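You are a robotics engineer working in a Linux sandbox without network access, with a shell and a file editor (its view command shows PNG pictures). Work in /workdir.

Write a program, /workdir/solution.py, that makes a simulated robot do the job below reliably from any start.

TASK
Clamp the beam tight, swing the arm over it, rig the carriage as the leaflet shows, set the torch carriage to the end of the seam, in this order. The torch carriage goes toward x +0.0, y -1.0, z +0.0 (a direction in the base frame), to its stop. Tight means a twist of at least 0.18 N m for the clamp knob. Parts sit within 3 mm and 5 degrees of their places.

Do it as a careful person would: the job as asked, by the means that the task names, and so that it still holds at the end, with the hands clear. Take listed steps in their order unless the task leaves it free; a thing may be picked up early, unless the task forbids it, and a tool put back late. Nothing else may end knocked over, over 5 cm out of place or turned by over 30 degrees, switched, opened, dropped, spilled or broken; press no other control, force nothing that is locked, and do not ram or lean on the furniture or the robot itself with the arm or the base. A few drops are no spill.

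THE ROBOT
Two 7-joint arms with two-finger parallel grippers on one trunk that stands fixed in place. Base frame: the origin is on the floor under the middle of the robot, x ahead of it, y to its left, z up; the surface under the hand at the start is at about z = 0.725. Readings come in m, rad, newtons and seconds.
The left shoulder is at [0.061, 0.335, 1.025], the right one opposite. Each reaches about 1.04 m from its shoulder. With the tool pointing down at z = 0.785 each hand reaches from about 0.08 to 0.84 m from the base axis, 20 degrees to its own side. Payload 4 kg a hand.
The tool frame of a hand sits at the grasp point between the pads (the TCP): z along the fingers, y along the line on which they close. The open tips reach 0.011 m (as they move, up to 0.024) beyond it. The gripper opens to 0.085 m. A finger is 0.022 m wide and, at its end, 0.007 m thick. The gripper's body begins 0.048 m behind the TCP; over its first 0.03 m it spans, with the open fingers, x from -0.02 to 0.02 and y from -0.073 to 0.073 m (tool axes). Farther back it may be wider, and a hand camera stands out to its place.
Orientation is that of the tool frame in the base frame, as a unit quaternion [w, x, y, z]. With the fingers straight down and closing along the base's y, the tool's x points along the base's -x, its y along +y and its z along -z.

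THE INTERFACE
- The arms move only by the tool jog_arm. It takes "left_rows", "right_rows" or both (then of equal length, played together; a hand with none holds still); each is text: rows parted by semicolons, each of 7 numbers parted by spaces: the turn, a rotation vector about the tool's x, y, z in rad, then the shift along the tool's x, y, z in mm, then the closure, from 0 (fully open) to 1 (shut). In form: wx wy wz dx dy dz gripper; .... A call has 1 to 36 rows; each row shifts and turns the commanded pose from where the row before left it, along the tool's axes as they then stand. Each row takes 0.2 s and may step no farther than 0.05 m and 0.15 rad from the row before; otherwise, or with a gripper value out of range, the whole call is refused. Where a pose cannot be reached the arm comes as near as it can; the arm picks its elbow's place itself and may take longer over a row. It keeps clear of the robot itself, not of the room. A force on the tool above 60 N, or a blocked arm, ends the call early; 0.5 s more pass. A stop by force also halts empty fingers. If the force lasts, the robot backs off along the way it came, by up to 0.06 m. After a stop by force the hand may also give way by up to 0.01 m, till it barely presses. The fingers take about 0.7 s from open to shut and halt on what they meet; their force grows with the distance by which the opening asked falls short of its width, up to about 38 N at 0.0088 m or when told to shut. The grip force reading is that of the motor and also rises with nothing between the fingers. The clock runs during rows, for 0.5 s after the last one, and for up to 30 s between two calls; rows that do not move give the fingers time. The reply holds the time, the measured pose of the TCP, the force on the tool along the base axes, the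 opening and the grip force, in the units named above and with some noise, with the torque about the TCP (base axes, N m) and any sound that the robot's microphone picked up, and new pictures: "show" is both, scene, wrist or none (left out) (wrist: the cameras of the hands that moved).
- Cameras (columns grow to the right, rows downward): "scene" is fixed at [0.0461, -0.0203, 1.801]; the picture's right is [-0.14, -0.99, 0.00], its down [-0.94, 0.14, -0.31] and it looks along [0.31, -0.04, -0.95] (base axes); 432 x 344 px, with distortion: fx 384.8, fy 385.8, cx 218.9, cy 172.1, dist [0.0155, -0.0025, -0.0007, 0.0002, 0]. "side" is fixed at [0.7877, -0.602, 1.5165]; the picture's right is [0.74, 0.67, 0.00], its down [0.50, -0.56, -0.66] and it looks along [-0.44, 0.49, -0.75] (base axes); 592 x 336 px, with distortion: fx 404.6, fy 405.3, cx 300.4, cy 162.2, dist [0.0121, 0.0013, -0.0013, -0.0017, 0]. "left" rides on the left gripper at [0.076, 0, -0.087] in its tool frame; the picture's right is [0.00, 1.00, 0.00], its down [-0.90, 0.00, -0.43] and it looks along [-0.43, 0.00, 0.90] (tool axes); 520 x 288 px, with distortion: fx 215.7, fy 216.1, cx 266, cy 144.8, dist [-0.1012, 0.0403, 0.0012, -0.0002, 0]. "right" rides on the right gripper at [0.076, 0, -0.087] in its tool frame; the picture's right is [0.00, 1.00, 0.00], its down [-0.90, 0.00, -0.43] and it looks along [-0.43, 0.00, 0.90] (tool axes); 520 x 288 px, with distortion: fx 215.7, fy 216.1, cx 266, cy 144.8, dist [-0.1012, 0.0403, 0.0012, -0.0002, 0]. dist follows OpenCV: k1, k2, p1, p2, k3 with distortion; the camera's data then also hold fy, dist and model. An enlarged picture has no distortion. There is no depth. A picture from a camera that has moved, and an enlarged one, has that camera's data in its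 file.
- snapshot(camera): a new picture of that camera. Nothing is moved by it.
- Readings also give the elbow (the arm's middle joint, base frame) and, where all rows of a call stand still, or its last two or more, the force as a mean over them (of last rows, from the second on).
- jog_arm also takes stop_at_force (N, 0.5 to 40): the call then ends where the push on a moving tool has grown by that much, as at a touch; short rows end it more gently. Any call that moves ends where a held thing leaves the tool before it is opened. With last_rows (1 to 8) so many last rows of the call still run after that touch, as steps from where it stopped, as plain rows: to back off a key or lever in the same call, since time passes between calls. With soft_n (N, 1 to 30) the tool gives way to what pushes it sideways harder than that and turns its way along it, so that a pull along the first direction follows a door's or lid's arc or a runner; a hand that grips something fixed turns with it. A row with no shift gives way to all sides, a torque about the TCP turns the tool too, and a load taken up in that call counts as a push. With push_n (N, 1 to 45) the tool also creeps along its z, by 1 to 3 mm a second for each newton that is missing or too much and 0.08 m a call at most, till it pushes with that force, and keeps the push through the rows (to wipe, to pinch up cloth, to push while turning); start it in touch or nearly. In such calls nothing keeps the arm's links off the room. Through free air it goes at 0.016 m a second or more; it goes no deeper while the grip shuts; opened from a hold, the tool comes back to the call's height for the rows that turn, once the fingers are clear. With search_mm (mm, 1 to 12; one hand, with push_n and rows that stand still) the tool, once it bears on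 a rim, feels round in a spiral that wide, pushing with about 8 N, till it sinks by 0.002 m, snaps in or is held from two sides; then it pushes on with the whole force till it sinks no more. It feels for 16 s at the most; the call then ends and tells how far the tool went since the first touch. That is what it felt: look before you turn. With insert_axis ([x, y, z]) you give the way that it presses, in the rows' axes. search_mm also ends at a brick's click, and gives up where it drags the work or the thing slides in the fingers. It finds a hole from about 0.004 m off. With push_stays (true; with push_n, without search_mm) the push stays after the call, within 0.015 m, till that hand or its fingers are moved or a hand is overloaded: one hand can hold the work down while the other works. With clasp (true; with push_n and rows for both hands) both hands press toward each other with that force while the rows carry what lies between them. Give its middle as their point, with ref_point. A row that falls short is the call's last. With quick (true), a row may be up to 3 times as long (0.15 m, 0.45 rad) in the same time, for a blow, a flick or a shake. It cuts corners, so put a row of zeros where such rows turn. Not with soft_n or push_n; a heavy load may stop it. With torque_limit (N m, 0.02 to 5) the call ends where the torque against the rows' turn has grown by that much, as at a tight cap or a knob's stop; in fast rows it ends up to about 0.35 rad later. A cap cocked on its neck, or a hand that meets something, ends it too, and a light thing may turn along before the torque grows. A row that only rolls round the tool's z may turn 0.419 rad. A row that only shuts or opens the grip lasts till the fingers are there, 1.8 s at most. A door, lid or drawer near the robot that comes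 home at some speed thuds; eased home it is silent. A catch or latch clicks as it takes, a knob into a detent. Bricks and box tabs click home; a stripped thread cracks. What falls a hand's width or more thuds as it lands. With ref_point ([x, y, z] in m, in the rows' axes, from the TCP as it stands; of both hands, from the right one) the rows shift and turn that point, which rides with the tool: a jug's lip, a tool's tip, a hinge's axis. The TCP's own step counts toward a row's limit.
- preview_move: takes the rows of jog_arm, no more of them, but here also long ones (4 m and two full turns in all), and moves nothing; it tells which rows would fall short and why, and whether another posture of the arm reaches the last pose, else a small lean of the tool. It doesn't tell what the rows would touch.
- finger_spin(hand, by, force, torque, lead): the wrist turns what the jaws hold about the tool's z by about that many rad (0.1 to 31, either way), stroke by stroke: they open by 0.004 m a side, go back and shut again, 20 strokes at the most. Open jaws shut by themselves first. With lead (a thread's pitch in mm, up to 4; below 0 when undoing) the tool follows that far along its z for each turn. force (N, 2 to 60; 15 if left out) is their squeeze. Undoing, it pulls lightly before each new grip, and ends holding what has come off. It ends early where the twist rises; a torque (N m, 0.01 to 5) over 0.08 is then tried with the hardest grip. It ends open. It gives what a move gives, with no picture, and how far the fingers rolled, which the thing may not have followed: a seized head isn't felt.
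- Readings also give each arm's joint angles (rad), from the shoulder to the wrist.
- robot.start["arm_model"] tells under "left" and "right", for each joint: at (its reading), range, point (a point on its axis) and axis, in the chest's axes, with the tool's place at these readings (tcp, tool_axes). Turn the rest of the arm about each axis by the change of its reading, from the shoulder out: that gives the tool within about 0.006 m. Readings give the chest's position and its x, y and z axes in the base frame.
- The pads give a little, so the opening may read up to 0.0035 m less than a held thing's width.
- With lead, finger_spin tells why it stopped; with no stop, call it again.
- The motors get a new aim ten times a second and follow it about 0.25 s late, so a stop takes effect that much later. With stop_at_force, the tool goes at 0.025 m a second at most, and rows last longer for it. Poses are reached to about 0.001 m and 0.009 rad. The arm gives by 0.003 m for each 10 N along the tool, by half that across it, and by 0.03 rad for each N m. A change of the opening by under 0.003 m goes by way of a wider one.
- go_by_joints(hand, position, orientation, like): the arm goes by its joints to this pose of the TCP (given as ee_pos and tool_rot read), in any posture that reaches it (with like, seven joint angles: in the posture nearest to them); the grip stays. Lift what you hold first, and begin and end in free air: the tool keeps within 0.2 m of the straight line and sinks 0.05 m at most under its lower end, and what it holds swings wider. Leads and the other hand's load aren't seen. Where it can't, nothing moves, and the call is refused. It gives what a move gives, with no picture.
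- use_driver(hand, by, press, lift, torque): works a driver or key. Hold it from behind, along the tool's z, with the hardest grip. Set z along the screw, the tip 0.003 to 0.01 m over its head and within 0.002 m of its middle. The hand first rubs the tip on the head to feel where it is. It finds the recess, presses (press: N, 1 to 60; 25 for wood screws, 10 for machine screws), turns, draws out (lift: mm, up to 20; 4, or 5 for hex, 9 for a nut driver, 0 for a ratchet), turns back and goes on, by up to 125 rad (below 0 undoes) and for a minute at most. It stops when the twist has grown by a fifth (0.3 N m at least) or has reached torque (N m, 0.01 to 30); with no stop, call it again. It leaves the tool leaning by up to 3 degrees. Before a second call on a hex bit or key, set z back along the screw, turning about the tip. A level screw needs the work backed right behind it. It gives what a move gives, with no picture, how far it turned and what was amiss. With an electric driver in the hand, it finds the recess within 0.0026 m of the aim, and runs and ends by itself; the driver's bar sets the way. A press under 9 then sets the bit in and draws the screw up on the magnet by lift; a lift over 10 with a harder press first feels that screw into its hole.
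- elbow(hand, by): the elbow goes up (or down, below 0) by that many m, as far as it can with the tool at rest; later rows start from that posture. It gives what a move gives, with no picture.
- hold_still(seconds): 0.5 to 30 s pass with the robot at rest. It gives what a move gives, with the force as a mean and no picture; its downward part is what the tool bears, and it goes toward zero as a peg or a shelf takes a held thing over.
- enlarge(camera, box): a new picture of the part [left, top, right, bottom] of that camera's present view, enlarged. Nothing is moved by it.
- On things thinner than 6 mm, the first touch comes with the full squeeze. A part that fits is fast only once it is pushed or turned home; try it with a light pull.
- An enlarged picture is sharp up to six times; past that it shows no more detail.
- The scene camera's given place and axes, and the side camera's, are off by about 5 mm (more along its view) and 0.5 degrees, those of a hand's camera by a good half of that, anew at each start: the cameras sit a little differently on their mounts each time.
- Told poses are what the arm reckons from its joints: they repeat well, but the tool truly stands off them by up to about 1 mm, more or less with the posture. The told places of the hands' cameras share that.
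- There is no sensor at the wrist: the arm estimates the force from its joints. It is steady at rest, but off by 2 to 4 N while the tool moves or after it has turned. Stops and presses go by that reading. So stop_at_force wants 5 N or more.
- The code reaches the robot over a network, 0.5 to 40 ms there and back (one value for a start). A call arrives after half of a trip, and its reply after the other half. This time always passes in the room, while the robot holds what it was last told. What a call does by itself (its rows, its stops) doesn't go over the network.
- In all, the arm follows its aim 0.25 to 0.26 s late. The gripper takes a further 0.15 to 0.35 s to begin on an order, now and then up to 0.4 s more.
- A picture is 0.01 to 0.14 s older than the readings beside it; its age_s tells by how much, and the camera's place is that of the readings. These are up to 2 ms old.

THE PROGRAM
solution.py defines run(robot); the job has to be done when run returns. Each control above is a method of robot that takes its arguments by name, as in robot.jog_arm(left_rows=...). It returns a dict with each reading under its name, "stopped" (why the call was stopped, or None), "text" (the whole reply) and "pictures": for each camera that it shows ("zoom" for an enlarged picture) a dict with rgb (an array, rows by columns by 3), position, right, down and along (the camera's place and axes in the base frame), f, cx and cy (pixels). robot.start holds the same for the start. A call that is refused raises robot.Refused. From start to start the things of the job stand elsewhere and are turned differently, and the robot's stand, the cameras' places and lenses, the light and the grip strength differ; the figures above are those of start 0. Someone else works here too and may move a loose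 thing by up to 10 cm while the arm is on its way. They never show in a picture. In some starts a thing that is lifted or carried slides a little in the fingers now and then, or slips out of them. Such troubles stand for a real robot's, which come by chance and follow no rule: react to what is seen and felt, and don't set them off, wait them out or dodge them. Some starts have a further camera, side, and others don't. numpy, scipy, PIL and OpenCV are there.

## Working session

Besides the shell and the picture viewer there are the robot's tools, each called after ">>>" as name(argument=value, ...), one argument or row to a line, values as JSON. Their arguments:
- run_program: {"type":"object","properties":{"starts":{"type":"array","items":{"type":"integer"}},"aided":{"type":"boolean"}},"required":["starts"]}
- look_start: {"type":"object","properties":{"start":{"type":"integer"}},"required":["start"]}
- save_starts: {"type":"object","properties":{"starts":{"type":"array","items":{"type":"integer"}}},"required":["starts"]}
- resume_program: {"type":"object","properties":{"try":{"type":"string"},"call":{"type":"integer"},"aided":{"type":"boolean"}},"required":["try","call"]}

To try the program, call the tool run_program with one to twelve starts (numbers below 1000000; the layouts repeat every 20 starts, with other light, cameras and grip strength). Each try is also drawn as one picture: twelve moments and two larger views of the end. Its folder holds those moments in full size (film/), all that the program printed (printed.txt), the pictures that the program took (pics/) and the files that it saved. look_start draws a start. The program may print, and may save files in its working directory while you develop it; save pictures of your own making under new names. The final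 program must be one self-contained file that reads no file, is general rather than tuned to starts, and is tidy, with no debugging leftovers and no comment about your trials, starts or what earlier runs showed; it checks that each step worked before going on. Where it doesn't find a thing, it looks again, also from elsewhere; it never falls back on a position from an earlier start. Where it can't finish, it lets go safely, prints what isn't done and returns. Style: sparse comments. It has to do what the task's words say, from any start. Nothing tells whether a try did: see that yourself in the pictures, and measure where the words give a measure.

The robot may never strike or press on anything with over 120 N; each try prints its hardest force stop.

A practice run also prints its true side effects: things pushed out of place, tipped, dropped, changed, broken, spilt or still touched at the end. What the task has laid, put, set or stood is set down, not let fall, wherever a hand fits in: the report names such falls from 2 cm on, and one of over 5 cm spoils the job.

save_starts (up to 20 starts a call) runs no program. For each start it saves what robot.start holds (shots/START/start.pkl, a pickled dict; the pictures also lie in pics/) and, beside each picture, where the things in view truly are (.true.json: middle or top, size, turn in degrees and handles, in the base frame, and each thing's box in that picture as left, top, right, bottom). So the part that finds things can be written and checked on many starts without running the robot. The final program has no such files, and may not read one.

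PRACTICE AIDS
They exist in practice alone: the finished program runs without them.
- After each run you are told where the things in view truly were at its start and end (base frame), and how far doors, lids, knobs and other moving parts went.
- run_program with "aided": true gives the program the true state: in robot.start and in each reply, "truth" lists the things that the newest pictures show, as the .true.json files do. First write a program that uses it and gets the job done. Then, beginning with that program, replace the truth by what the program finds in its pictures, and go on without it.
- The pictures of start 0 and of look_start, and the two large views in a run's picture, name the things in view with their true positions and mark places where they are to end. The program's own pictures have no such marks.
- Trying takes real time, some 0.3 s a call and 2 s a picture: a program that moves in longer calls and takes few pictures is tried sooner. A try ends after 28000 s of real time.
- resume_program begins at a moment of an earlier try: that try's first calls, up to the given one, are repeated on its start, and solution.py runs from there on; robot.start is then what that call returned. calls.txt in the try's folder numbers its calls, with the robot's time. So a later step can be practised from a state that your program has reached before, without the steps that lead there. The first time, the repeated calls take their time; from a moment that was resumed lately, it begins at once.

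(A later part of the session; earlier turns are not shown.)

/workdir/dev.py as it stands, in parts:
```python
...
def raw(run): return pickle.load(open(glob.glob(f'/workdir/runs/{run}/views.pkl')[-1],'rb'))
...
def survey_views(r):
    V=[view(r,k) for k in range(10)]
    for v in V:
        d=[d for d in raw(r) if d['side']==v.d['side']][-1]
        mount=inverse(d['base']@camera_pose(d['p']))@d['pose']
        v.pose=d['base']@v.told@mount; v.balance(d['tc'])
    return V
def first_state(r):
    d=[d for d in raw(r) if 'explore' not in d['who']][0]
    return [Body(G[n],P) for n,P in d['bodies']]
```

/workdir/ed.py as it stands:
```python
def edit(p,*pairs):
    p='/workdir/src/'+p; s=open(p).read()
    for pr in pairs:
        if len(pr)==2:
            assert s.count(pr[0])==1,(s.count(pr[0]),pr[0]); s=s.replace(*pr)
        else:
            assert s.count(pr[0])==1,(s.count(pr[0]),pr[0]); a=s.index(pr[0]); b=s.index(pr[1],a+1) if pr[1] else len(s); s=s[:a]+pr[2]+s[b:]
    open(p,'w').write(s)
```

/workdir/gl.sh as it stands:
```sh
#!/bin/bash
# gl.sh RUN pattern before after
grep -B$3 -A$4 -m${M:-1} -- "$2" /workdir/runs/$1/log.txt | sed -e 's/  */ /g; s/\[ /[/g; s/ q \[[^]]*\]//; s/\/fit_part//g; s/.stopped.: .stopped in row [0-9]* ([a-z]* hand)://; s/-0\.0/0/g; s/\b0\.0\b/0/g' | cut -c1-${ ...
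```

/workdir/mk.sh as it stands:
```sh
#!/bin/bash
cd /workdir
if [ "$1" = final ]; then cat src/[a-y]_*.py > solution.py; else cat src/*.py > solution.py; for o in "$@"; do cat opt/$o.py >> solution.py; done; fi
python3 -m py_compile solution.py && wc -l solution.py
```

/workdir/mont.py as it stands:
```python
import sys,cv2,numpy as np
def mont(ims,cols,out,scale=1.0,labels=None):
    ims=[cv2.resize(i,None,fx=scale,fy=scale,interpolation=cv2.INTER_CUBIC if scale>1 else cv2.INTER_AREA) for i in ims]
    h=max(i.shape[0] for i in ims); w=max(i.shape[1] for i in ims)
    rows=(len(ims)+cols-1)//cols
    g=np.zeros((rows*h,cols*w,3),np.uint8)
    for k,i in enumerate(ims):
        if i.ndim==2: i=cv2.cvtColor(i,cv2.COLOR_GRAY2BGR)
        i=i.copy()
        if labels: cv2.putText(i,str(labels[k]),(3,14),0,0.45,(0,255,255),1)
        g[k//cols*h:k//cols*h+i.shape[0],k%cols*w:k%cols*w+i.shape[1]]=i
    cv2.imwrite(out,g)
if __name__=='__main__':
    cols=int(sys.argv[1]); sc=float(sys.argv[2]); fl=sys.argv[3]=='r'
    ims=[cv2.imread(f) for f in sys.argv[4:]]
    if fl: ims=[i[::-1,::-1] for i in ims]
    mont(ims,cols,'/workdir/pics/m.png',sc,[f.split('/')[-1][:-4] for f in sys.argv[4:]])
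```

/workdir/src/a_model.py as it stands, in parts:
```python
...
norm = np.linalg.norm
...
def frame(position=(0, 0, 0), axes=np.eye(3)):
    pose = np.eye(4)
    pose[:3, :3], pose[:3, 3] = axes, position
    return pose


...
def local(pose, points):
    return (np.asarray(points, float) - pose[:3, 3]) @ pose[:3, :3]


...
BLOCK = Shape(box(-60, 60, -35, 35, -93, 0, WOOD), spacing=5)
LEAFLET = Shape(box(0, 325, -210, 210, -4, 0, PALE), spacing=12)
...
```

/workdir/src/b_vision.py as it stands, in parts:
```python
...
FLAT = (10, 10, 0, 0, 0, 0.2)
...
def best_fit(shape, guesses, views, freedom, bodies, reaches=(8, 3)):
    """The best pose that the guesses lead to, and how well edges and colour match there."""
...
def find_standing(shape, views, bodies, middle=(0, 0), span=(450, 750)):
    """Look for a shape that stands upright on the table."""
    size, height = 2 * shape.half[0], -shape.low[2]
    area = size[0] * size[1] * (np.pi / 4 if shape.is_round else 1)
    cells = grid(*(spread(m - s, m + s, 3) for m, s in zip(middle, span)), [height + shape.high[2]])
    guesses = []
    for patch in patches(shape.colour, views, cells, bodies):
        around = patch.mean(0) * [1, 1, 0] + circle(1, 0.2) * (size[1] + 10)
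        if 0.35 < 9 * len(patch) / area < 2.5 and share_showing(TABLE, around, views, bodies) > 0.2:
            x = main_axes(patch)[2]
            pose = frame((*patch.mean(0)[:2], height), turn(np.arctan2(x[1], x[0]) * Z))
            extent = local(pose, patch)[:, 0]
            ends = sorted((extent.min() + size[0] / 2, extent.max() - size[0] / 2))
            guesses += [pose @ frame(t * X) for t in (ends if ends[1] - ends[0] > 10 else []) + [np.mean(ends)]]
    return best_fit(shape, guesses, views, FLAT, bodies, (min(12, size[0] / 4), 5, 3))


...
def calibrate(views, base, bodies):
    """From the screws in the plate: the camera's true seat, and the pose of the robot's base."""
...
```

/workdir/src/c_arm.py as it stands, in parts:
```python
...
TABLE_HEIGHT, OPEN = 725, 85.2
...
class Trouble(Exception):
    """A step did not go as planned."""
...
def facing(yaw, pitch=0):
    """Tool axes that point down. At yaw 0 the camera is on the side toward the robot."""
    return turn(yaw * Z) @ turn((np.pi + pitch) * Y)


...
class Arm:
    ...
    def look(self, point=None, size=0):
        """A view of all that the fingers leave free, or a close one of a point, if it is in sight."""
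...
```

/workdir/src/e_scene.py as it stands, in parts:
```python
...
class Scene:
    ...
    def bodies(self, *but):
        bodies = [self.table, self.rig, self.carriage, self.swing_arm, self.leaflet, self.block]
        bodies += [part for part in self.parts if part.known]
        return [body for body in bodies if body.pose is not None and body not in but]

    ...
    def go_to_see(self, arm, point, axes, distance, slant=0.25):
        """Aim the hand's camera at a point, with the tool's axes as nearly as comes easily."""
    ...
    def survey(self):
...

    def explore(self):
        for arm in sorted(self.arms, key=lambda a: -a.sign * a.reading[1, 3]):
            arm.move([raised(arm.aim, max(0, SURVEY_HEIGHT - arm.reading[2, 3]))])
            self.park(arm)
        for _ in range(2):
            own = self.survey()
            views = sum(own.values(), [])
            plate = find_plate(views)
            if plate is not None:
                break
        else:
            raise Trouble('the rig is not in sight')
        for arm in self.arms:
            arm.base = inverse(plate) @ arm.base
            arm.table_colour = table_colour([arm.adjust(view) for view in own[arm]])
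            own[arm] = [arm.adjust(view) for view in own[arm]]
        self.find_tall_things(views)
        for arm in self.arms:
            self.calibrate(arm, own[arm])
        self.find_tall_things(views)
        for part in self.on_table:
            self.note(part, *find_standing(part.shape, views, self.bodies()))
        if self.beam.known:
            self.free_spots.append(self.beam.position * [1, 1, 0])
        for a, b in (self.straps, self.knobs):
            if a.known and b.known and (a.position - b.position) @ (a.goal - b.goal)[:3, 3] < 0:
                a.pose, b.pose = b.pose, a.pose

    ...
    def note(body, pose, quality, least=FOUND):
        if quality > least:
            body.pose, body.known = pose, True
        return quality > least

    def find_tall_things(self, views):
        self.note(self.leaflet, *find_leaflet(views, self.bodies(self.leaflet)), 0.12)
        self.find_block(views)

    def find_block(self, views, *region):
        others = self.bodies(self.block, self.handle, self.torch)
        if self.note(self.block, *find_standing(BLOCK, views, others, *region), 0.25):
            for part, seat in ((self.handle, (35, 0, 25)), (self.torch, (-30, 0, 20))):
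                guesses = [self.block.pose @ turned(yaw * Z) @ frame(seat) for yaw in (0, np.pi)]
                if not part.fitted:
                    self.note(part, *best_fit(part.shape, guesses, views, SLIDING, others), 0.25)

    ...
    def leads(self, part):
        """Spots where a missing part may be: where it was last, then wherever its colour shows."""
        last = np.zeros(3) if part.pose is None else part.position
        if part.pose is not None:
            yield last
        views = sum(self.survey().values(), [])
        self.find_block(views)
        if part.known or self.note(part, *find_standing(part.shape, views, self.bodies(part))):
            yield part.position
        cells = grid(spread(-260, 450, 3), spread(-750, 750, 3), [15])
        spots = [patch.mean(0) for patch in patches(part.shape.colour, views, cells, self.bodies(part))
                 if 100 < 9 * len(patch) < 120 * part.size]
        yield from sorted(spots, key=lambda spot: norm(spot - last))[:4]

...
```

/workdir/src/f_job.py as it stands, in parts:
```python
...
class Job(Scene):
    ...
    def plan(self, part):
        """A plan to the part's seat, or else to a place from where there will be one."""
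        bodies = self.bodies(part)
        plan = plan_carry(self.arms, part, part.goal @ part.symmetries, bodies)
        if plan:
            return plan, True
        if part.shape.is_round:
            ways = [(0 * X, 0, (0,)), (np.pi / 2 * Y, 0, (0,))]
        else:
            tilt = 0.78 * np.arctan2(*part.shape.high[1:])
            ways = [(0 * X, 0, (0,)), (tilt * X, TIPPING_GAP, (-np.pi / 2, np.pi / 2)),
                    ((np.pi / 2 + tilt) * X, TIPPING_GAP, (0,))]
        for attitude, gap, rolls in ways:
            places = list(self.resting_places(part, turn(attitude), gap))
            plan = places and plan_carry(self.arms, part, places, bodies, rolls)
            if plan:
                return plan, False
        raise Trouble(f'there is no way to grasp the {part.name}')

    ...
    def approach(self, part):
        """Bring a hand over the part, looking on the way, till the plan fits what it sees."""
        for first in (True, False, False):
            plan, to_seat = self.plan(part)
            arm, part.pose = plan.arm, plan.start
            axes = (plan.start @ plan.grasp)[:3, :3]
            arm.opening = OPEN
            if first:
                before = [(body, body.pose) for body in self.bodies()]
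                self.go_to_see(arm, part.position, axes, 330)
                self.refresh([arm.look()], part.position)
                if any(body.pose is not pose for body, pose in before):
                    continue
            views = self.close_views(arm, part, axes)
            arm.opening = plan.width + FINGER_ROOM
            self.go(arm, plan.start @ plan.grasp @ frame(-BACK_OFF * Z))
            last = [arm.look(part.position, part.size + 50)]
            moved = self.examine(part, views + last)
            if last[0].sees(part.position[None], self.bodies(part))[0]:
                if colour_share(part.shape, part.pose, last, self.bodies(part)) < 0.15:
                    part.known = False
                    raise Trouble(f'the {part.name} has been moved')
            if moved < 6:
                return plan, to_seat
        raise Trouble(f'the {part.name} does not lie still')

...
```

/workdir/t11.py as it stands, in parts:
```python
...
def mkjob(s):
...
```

>>> run_program(
  starts=[123,124,127,128,129,133],
  aided=true,
)

```text
start 123: the program ran to its end; ended at 677 s after 508 calls; force stops 0; side effects: none; picture: runs/019_start123/film.png
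truly, at the start (base frame, m): short tacked beam middle [0.222, -0.002, 0.737], turned -91.0 degrees; clamp strap middle [0.561, 0.221, 0.731], turned -131.0 degrees; clamp strap middle [0.317, -0.335, 0.731], turned 37.0 degrees; brake disc middle [0.277, 0.363, 0.73], turned -103.0 degrees; mini wire spool middle [0.499, 0.344, 0.738], turned -59.0 degrees; clamp knob middle [0.364, 0.353, 0.733], turned 136.0 degrees; clamp knob middle [0.399, -0.307, 0.733], turned 161.0 degrees; machine torch middle [0.56, -0.282, 0.798], turned -111.0 degrees; push handle middle [0.537, -0.342, 0.835], turned -111.0 degrees; spool cap middle [0.406, 0.282, 0.733], turned 136.0 degrees; torch carriage middle [0.461, 0.125, 0.767], slid to 0.0 (shut 0.0, open 0.22); swing arm middle [0.461, 0.065, 0.861], turned to 0.0 degrees (shut 0.0, open 90.0); torch block middle [0.549, -0.31, 0.771], turned -111.0 degrees; seam rig leaflet middle [0.743, 0.106, 0.858], turned -99.0 degrees
truly, at the end (base frame, m): short tacked beam middle [0.351, 0.0, 0.759], turned -90.0 degrees; clamp strap middle [0.321, 0.159, 0.778], turned -90.0 degrees; clamp strap middle [0.319, -0.16, 0.778], turned 90.0 degrees; brake disc middle [0.461, -0.05, 0.782], turned -47.0 degrees; mini wire spool middle [0.461, -0.05, 0.8], turned 16.0 degrees; clamp knob middle [0.32, 0.16, 0.8], turned 134.0 degrees; clamp knob middle [0.32, -0.16, 0.8], turned 155.0 degrees; machine torch middle [0.351, -0.11, 0.85], turned -107.0 degrees; push handle middle [0.461, -0.154, 0.795], turned -34.0 degrees; spool cap middle [0.461, -0.05, 0.821], turned 90.0 degrees; torch carriage middle [0.461, -0.095, 0.767], slid to 0.22 (shut 0.0, open 0.22); torch block middle [0.549, -0.31, 0.771], turned -111.0 degrees
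truly, parts that move: torch carriage slides from 0 (shut) to 220 (open) mm: 0 at the start, 0 to 220 on the way, 220 at the end; swing arm turns from 0 (shut) to 90 (open) degrees: 0 at the start, 0 to 90 on the way, 90 at the end
t=677 real=746 cpu=56 search push handle

start 124: the program ran to its end; ended at 661 s after 499 calls; force stops 0; side effects: none; picture: runs/019_start124/film.png
truly, at the start (base frame, m): short tacked beam middle [0.29, 0.253, 0.737], turned -100.0 degrees; clamp strap middle [0.427, 0.456, 0.731], turned 3.0 degrees; clamp strap middle [0.314, -0.169, 0.731], turned -148.0 degrees; brake disc middle [0.529, 0.56, 0.73], turned 106.0 degrees; mini wire spool middle [0.588, 0.214, 0.738], turned 166.0 degrees; clamp knob middle [0.364, 0.615, 0.733], turned -4.0 degrees; clamp knob middle [0.379, -0.139, 0.733], turned -10.0 degrees; machine torch middle [0.488, -0.181, 0.798], turned -92.0 degrees; push handle middle [0.487, -0.246, 0.835], turned -92.0 degrees; spool cap middle [0.543, 0.451, 0.733], turned -85.0 degrees; torch carriage middle [0.511, 0.275, 0.767], slid to 0.0 (shut 0.0, open 0.22); swing arm middle [0.511, 0.215, 0.861], turned to 0.0 degrees (shut 0.0, open 90.0); torch block middle [0.488, -0.211, 0.771], turned -92.0 degrees; seam rig leaflet middle [0.786, 0.211, 0.858], turned -81.0 degrees
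truly, at the end (base frame, m): short tacked beam middle [0.401, 0.15, 0.759], turned -90.0 degrees; clamp strap middle [0.369, 0.31, 0.778], turned -90.0 degrees; clamp strap middle [0.37, -0.01, 0.778], turned -90.0 degrees; brake disc middle [0.511, 0.1, 0.782], turned 140.0 degrees; mini wire spool middle [0.511, 0.1, 0.8], turned -127.0 degrees; clamp knob middle [0.37, 0.31, 0.8], turned -7.0 degrees; clamp knob middle [0.37, -0.01, 0.8], turned -10.0 degrees; machine torch middle [0.401, 0.04, 0.85], turned -90.0 degrees; push handle middle [0.511, -0.003, 0.795], turned 45.0 degrees; spool cap middle [0.511, 0.1, 0.821], turned -40.0 degrees; torch carriage middle [0.511, 0.055, 0.767], slid to 0.22 (shut 0.0, open 0.22)
truly, parts that move: torch carriage slides from 0 (shut) to 220 (open) mm: 0 at the start, 0 to 220 on the way, 220 at the end; swing arm turns from 0 (shut) to 90 (open) degrees: 0 at the start, 0 to 90 on the way, 90 at the end
t=661 real=721 cpu=55

start 127: the program ran to its end; ended at 707 s after 537 calls; force stops 0; side effects: none; picture: runs/019_start127/film.png
truly, at the start (base frame, m): short tacked beam middle [0.228, -0.03, 0.737], turned -82.0 degrees; clamp strap middle [0.456, 0.303, 0.731], turned -82.0 degrees; clamp strap middle [0.591, -0.138, 0.731], turned -135.0 degrees; brake disc middle [0.386, 0.395, 0.73], turned 66.0 degrees; mini wire spool middle [0.553, 0.269, 0.738], turned -112.0 degrees; clamp knob middle [0.345, 0.248, 0.733], turned 166.0 degrees; clamp knob middle [0.594, -0.364, 0.733], turned 159.0 degrees; machine torch middle [0.42, -0.383, 0.798], turned -113.0 degrees; push handle middle [0.394, -0.443, 0.835], turned -113.0 degrees; spool cap middle [0.508, 0.412, 0.733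], turned 172.0 degrees; torch carriage middle [0.461, 0.075, 0.767], slid to 0.0 (shut 0.0, open 0.22); swing arm middle [0.461, 0.015, 0.861], turned to 0.0 degrees (shut 0.0, open 90.0); torch block middle [0.408, -0.41, 0.771], turned -113.0 degrees; seam rig leaflet middle [0.76, -0.005, 0.858], turned -94.0 degrees
truly, at the end (base frame, m): short tacked beam middle [0.351, -0.05, 0.759], turned -90.0 degrees; clamp strap middle [0.32, 0.11, 0.778], turned -90.0 degrees; clamp strap middle [0.32, -0.209, 0.778], turned -90.0 degrees; brake disc middle [0.461, -0.099, 0.782], turned 114.0 degrees; mini wire spool middle [0.461, -0.099, 0.8], turned 163.0 degrees; clamp knob middle [0.32, 0.11, 0.8], turned 167.0 degrees; clamp knob middle [0.32, -0.21, 0.8], turned 161.0 degrees; machine torch middle [0.351, -0.16, 0.85], turned -105.0 degrees; push handle middle [0.461, -0.204, 0.795], turned 0.0 degrees; spool cap middle [0.461, -0.1, 0.821], turned 105.0 degrees; torch carriage middle [0.461, -0.145, 0.767], slid to 0.22 (shut 0.0, open 0.22); torch block middle [0.408, -0.41, 0.771], turned -113.0 degrees
truly, parts that move: torch carriage slides from 0 (shut) to 220 (open) mm: 0 at the start, 0 to 220 on the way, 220 at the end; swing arm turns from 0 (shut) to 90 (open) degrees: 0 at the start, 0 to 90 on the way, 90 at the end
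t=707 real=758 cpu=58 190 TROUBLE the fingers did not close on the clamp strap

start 128: the program ran to its end; ended at 402 s after 300 calls; force stops 0; side effects: none; picture: runs/019_start128/film.png
truly, at the start (base frame, m): short tacked beam middle [0.44, -0.018, 0.737], turned -92.0 degrees; clamp strap middle [0.657, 0.278, 0.731], turned -57.0 degrees; clamp strap middle [0.771, -0.422, 0.731], turned -32.0 degrees; brake disc middle [0.55, 0.4, 0.73], turned 45.0 degrees; mini wire spool middle [0.452, 0.411, 0.738], turned -78.0 degrees; clamp knob middle [0.575, 0.275, 0.733], turned -118.0 degrees; clamp knob middle [0.746, -0.167, 0.733], turned -21.0 degrees; machine torch middle [0.769, -0.235, 0.798], turned -91.0 degrees; push handle middle [0.767, -0.3, 0.835], turned -91.0 degrees; spool cap middle [0.717, 0.38, 0.733], turned -161.0 degrees; torch carriage middle [0.661, 0.125, 0.767], slid to 0.0 (shut 0.0, open 0.22); swing arm middle [0.661, 0.065, 0.861], turned to 0.0 degrees (shut 0.0, open 90.0); seam rig leaflet middle [0.877, 0.101, 0.858], turned -100.0 degrees
truly, at the end (base frame, m): short tacked beam middle [0.551, 0.0, 0.759], turned -90.0 degrees; clamp strap middle [0.52, 0.16, 0.778], turned -90.0 degrees; clamp strap middle [0.52, -0.16, 0.778], turned 90.0 degrees; brake disc middle [0.55, 0.4, 0.73], turned 45.0 degrees; mini wire spool middle [0.452, 0.411, 0.738], turned -78.0 degrees; clamp knob middle [0.52, 0.16, 0.8], turned -111.0 degrees; clamp knob middle [0.756, -0.143, 0.733], turned -25.0 degrees; machine torch middle [0.763, -0.199, 0.798], turned -117.0 degrees; push handle middle [0.73, -0.254, 0.835], turned -110.0 degrees; spool cap middle [0.717, 0.38, 0.733], turned -161.0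 degrees; torch carriage middle [0.661, 0.125, 0.767], slid to 0.0 (shut 0.0, open 0.22)
truly, parts that move: torch carriage slides from 0 (shut) to 220 (open) mm: 0 at the start, 0 to 0 on the way, 0 at the end; swing arm turns from 0 (shut) to 90 (open) degrees: 0 at the start, 0 to 0 on the way, 0 at the end
Stopped because there is no way to grasp the clamp knob. Not done: fit and tighten the clamp knob; swing the arm over the beam; fit the brake disc; fit the wire spool; fit the spool cap; fit the push handle; fit the torch; run the carriage to the end of the seam.
t=402 real=460 cpu=84 297 TROUBLE there is no way to grasp the clamp knob | 297 TROUBLE there is no way to grasp the clamp knob | 297 TROUBLE there is no way to grasp the clamp knob | 297 TROUBLE there is no way to grasp the clamp knob | 297 TROUBLE there is no way to grasp the clamp knob | 297 TROUBLE there is no way to grasp the clamp knob | 297 TROUBLE there is no way to grasp the clamp knob | 297 TROUBLE there is no way to grasp the clamp knob

start 129: the program ran to its end; ended at 775 s after 551 calls; force stops 0; side effects: none; picture: runs/019_start129/film.png
truly, at the start (base frame, m): short tacked beam middle [0.565, 0.115, 0.737], turned 99.0 degrees; clamp strap middle [0.246, 0.446, 0.731], turned 37.0 degrees; clamp strap middle [0.341, -0.394, 0.731], turned -82.0 degrees; brake disc middle [0.339, 0.393, 0.73], turned 114.0 degrees; mini wire spool middle [0.531, 0.352, 0.738], turned -8.0 degrees; clamp knob middle [0.378, 0.321, 0.733], turned 14.0 degrees; clamp knob middle [0.221, 0.086, 0.733], turned -155.0 degrees; machine torch middle [0.521, -0.281, 0.798], turned -65.0 degrees; push handle middle [0.549, -0.339, 0.835], turned -65.0 degrees; spool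 cap middle [0.322, 0.304, 0.733], turned -175.0 degrees; torch carriage middle [0.461, 0.125, 0.767], slid to 0.0 (shut 0.0, open 0.22); swing arm middle [0.461, 0.065, 0.861], turned to 0.0 degrees (shut 0.0, open 90.0); torch block middle [0.534, -0.308, 0.771], turned -65.0 degrees; seam rig leaflet middle [0.745, 0.057, 0.858], turned -84.0 degrees
truly, at the end (base frame, m): short tacked beam middle [0.351, 0.0, 0.759], turned 90.0 degrees; clamp strap middle [0.319, 0.16, 0.778], turned 90.0 degrees; clamp strap middle [0.319, -0.16, 0.778], turned -90.0 degrees; brake disc middle [0.461, -0.05, 0.782], turned 161.0 degrees; mini wire spool middle [0.461, -0.05, 0.8], turned 71.0 degrees; clamp knob middle [0.32, 0.16, 0.8], turned 11.0 degrees; clamp knob middle [0.32, -0.16, 0.8], turned -153.0 degrees; machine torch middle [0.351, -0.11, 0.85], turned -69.0 degrees; push handle middle [0.461, -0.154, 0.796], turned 33.0 degrees; spool cap middle [0.461, -0.05, 0.821], turned -123.0 degrees; torch carriage middle [0.461, -0.095, 0.767], slid to 0.22 (shut 0.0, open 0.22); torch block middle [0.534, -0.308, 0.771], turned -65.0 degrees
truly, parts that move: torch carriage slides from 0 (shut) to 220 (open) mm: 0 at the start, 0 to 220 on the way, 220 at the end; swing arm turns from 0 (shut) to 90 (open) degrees: 0 at the start, 0 to 90 on the way, 90 at the end
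t=776 real=768 cpu=71 465 TROUBLE stopped in row 10 (right hand): the held thing left the tool; the commanded pose is now the measured one

start 133: the program ran to its end; ended at 698 s after 513 calls; force stops 0; side effects: none; picture: runs/019_start133/film.png
truly, at the start (base frame, m): short tacked beam middle [0.247, -0.016, 0.737], turned -93.0 degrees; clamp strap middle [0.558, 0.272, 0.731], turned 80.0 degrees; clamp strap middle [0.315, -0.4, 0.731], turned -96.0 degrees; brake disc middle [0.277, 0.367, 0.73], turned 156.0 degrees; mini wire spool middle [0.383, 0.46, 0.738], turned 114.0 degrees; clamp knob middle [0.492, 0.367, 0.733], turned 94.0 degrees; clamp knob middle [0.54, -0.142, 0.733], turned 45.0 degrees; machine torch middle [0.437, -0.328, 0.798], turned -98.0 degrees; push handle middle [0.428, -0.392, 0.835], turned -98.0 degrees; spool cap middle [0.462, 0.266, 0.733], turned 115.0 degrees; torch carriage middle [0.461, 0.125, 0.767], slid to 0.0 (shut 0.0, open 0.22); swing arm middle [0.461, 0.065, 0.861], turned to 0.0 degrees (shut 0.0, open 90.0); torch block middle [0.433, -0.358, 0.771], turned -98.0 degrees; seam rig leaflet middle [0.735, -0.005, 0.858], turned -94.0 degrees
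truly, at the end (base frame, m): short tacked beam middle [0.351, 0.0, 0.759], turned -90.0 degrees; clamp strap middle [0.319, 0.16, 0.778], turned 90.0 degrees; clamp strap middle [0.32, -0.16, 0.778], turned -90.0 degrees; brake disc middle [0.461, -0.05, 0.782], turned -148.0 degrees; mini wire spool middle [0.461, -0.049, 0.8], turned 161.0 degrees; clamp knob middle [0.32, 0.16, 0.8], turned 97.0 degrees; clamp knob middle [0.32, -0.16, 0.8], turned 48.0 degrees; machine torch middle [0.351, -0.11, 0.85], turned -90.0 degrees; push handle middle [0.461, -0.154, 0.795], turned 1.0 degrees; spool cap middle [0.461, -0.05, 0.821], turned 108.0 degrees; torch carriage middle [0.461, -0.095, 0.767], slid to 0.22 (shut 0.0, open 0.22); torch block middle [0.433, -0.358, 0.771], turned -98.0 degrees
truly, parts that move: torch carriage slides from 0 (shut) to 220 (open) mm: 0 at the start, 0 to 220 on the way, 220 at the end; swing arm turns from 0 (shut) to 90 (open) degrees: 0 at the start, 0 to 90 on the way, 90 at the end
t=698 real=710 cpu=53
```

```bash
cd /workdir && cat > tr.py <<'E'
# when did things move, per truth
from dev import *
r=sys.argv[1]; last={}
for k,d in enumerate(raw(r)):
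    for t in d['truth']:
        if any(w in t['name'] for w in sys.argv[2:]):
            c=np.array(t['centre'])*1000; L=last.setdefault(t['name'],[])
            if not any(norm(c-p)<2.5 for p in L):
                L.append(c); print(k,d['n'],d['who'][:22],t['name'],c+np.round(raw(r)[-1]['base'][:3,3]/25)*25,t['yaw'],t.get('tilt'))
E
python3 tr.py 019_start128 block 'machine' knob; grep "NOTE.*block\|NOTE refresh.*True" runs/019_start128/log.txt | sed 's/  */ /g' | cut -c1-150 | tail -5; W=150 ./gl.sh 019_start129 "TROUBLE" 3 0; grep -E "NOTE hunt|PLAN" runs/019_start129/log.txt | tail -4 | sed 's/  */ /g'
```

```text
0 12 survey/explore clamp knob [-25. 275.   8.] -118.0 0
0 12 survey/explore clamp knob [ 146. -167.    8.] -21.0 0
0 12 survey/explore machine torch [ 169. -235.   73.] -91.0 0
1 16 survey/explore torch block [ 168. -265.   46.] -91.0 0
35 165 check_hold/lower/inser clamp knob [ 156. -143.    8.] -25.0 0
35 165 check_hold/lower/inser machine torch [ 163. -199.   73.] -117.0 0
35 165 check_hold/lower/inser torch block [ 147. -224.   46.] -122.0 0
47 230 check_hold/lower/inser clamp knob [-80. 160.  98.] -111.0 1
48 237 fit_part clamp knob [-80. 160.  75.] -111.0 0
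NOTE find_block/find_tall_things/explore q0.22 False [ 147.6 -265.4 93.0] z[ 0.0 0.0 57.3] x89.8 
NOTE find_block/find_tall_things/explore q0.23 False [ 148.2 -264.3 93.0] z[ 0.0 0.0 57.3] x88.8 
NOTE find_block/leads/hunt q0.56 True [ 147.3 -224.2 93.0] z[ 0.0 0.0 57.3] x58.5 
NOTE find_block/leads/hunt push handle q0.51 True [ 129.8 -254.3 118.0] z[ 0.0 0.0 57.3] x-121.5 
NOTE find_block/leads/hunt torch q0.46 True [ 163.5 -199.3 113.0] z[ 0.0 0.0 57.3] x-121.5 
 463 617.4 r reach_in/take [120.8 -280.4 126.8] y-170 l0 e[0.2 0.2 0] r[2 -2 0] F [2.2 -0.4 -0.7] w41.3 
 464 618.5 r grip/take [120.8 -280.9 126.9] y-170 l0 e[0.1 -0.3 0.1] r[-1 -1 0] F [2.4 -1.1 -0.1] w26.9 
 465 620.9 r take [119.9 -279.8 188.7] y-170 l0 e[-0.8 0.9 -39.2] r[2 -1 2] F [1.8 0.2 -1.7] w0.0 { the held thing left the tool; the commanded pose i
## 465 TROUBLE stopped in row 10 (right hand): the held thing left the tool; the commanded pose is now the measured one
PLAN push handle right cost 2.6 seat True grasp [-0.0 0.0 13.2] pick [ 148.2 -339.8 131.2] y175 l0 put [61.0 66.6 90.2] y-90 l0 2.6s
PLAN torch right cost 1.8 seat True grasp [ 0.0 0.0 13.0] pick [ 120.4 -281.0 126.0] y-170 l0 put [-49.0 110.0 178.0] y-165 l0 0.9s
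NOTE hunt/fit_part torch q0.66 True [ 120.8 -280.9 113.6] z[-0.0 0.0 57.3] x76.2 d[ 1.1 -1.1 -62.1]
PLAN torch right cost 1.8 seat True grasp [ 0.0 0.0 13.0] pick [ 120.8 -280.9 126.6] y-179 l0 put [-49.0 110.0 178.0] y180 l0 0.8s
```

View /workdir/runs/019_start128/film.png

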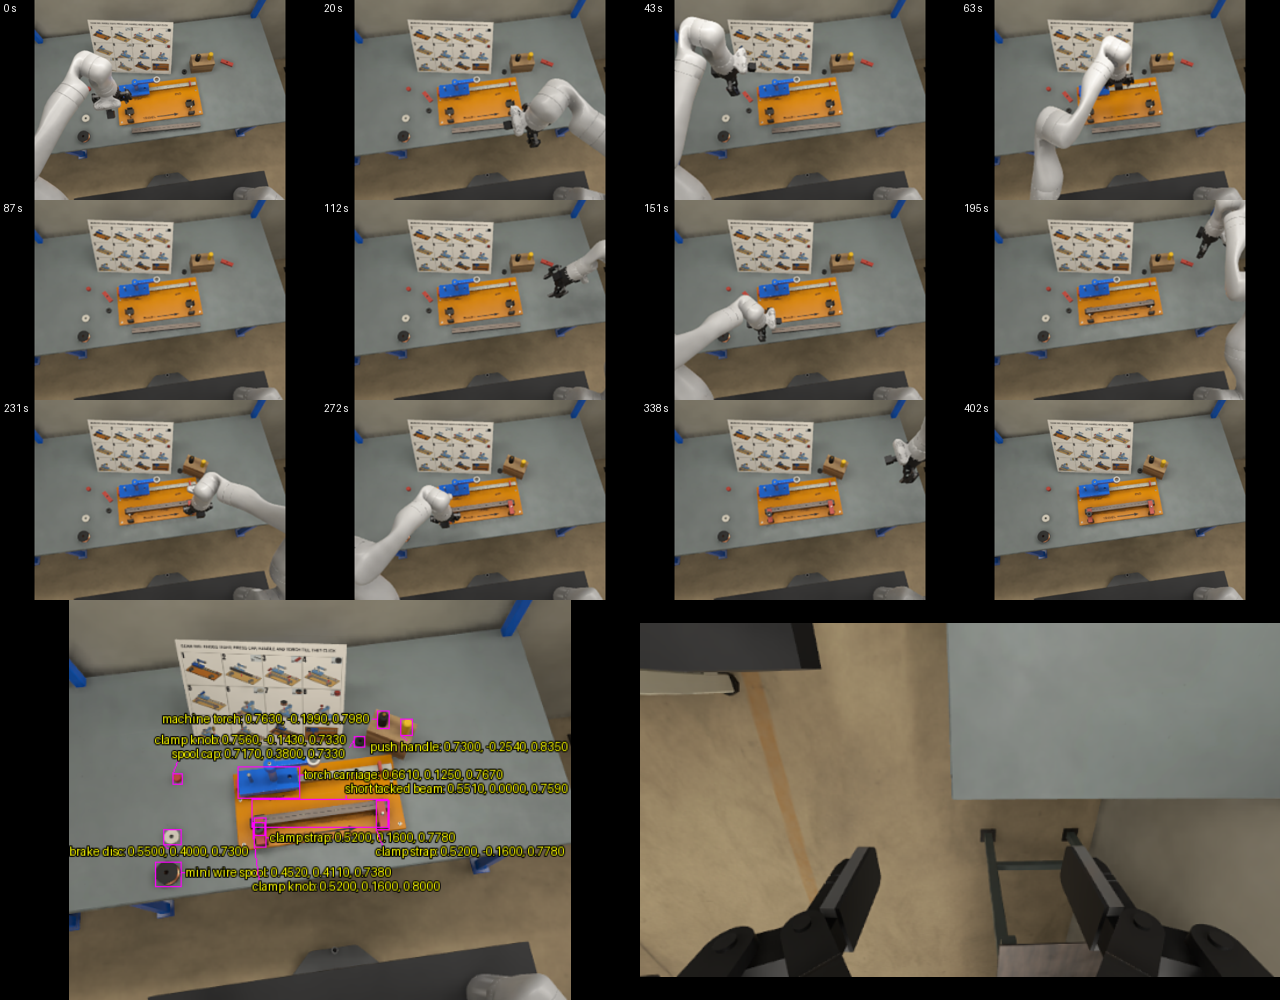

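```bash
cd /workdir && python3 - <<'E'
from ed import edit
edit('b_vision.py',
("            extent = local(pose, patch)[:, 0]","    return best_fit(shape, guesses, views, FLAT, bodies, (min",'''            extent = local(pose, patch)
            ends = np.c_[extent.min(0) + size / 2, extent.max(0) - size / 2]
            places = [[*e, e.mean()] if np.ptp(e) > 10 else [e.mean()] for e in ends[:2]]
            guesses += [pose @ frame((*place, 0)) for place in product(*places)]
'''))
edit('e_scene.py',
("    def explore(self):",'''    def overview(self):
        """Views of the rig and of the table all round it."""
        views = []
        for arm in self.arms:
            arm.opening = OPEN
            for x, y in ((-110, 60), (150, 40), (170, 260), (150, 480), (-60, 600), (-90, 360)):
                self.go_to_see(arm, np.array([x, arm.sign * y, 0]), facing(arm.sign * np.pi / 2), 420)
                views.append(arm.look())
        return views

    def explore(self):'''),
("        self.find_tall_things(views)\n        for arm in self.arms:","        if self.beam.known:",'''        self.find_tall_things(views)
        for arm in self.arms:
            self.calibrate(arm, own[arm])
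        self.find_things(views)
        if self.leaflet.pose is None or not all(part.known for part in self.parts):
            self.find_things(self.overview())
        if self.block.pose is None:
            raise Trouble('the torch block is not in sight')
'''),
("    def find_block(self",'''    def find_things(self, views):
        self.find_tall_things(views)
        for part in self.on_table:
            if not part.known:
                self.note(part, *find_standing(part.shape, views, self.bodies()))

    def find_block(self'''),
("        views = sum(self.survey().values(), [])\n","        views = self.overview()\n"),
("views, others, *region), 0.25)","views, others, *region), 0.33)"))
edit('f_job.py',("        raise Trouble(f'there is no way to grasp","        part.known = False\n        raise Trouble(f'there is no way to grasp"))
E
cat > t16.py <<'E'
from dev import *
from t11 import mkjob
for r in sys.argv[1:]:
    r=r.split('/')[-1]; j=mkjob(int(r.split('start')[1])%20)
    V=survey_views(r); S=first_state(r); B=S[:5]
    P,q=find_standing(BLOCK,V,B); L=[b.pose for b in S if b.shape is LEAFLET][0]
    print(r[-3:],'%.2f'%q,'%.1f'%norm((P-j.block.pose)[:3,3]),j.leaflet.pose is not None and (L-j.leaflet.pose)[:2,3].round(),end='; ')
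E
python3 t16.py runs/018* runs/019*; grep -h "NOTE find_tall" runs/01[89]*/log.txt | awk '{printf "%s ",$3}'; ./mk.sh
```

```text
120 0.67 1.0 [-2.  0.]; 121 0.72 0.7 [-3. -0.]; 122 0.75 0.7 [-0.  0.]; 124 0.38 0.5 [-1. -1.]; 125 0.68 0.6 [-1. -0.]; 126 0.54 0.6 [-3.  0.]; 123 0.70 0.6 [-2.  2.]; 124 0.61 0.4 [-1. -1.]; 127 0.62 0.8 [-2. -2.]; 128 0.72 0.3 [-1.  1.]; 129 0.70 0.2 [-2. -1.]; 133 0.56 1.1 [-3. -1.]; q0.49 q0.46 q0.58 q0.58 q0.61 q0.65 q0.61 q0.56 q0.60 q0.68 q0.44 q0.47 q0.44 q0.53 q0.63 q0.60 q0.51 q0.48 q0.54 q0.54 q0.48 q0.50 q0.35 q0.38 1593 solution.py
```

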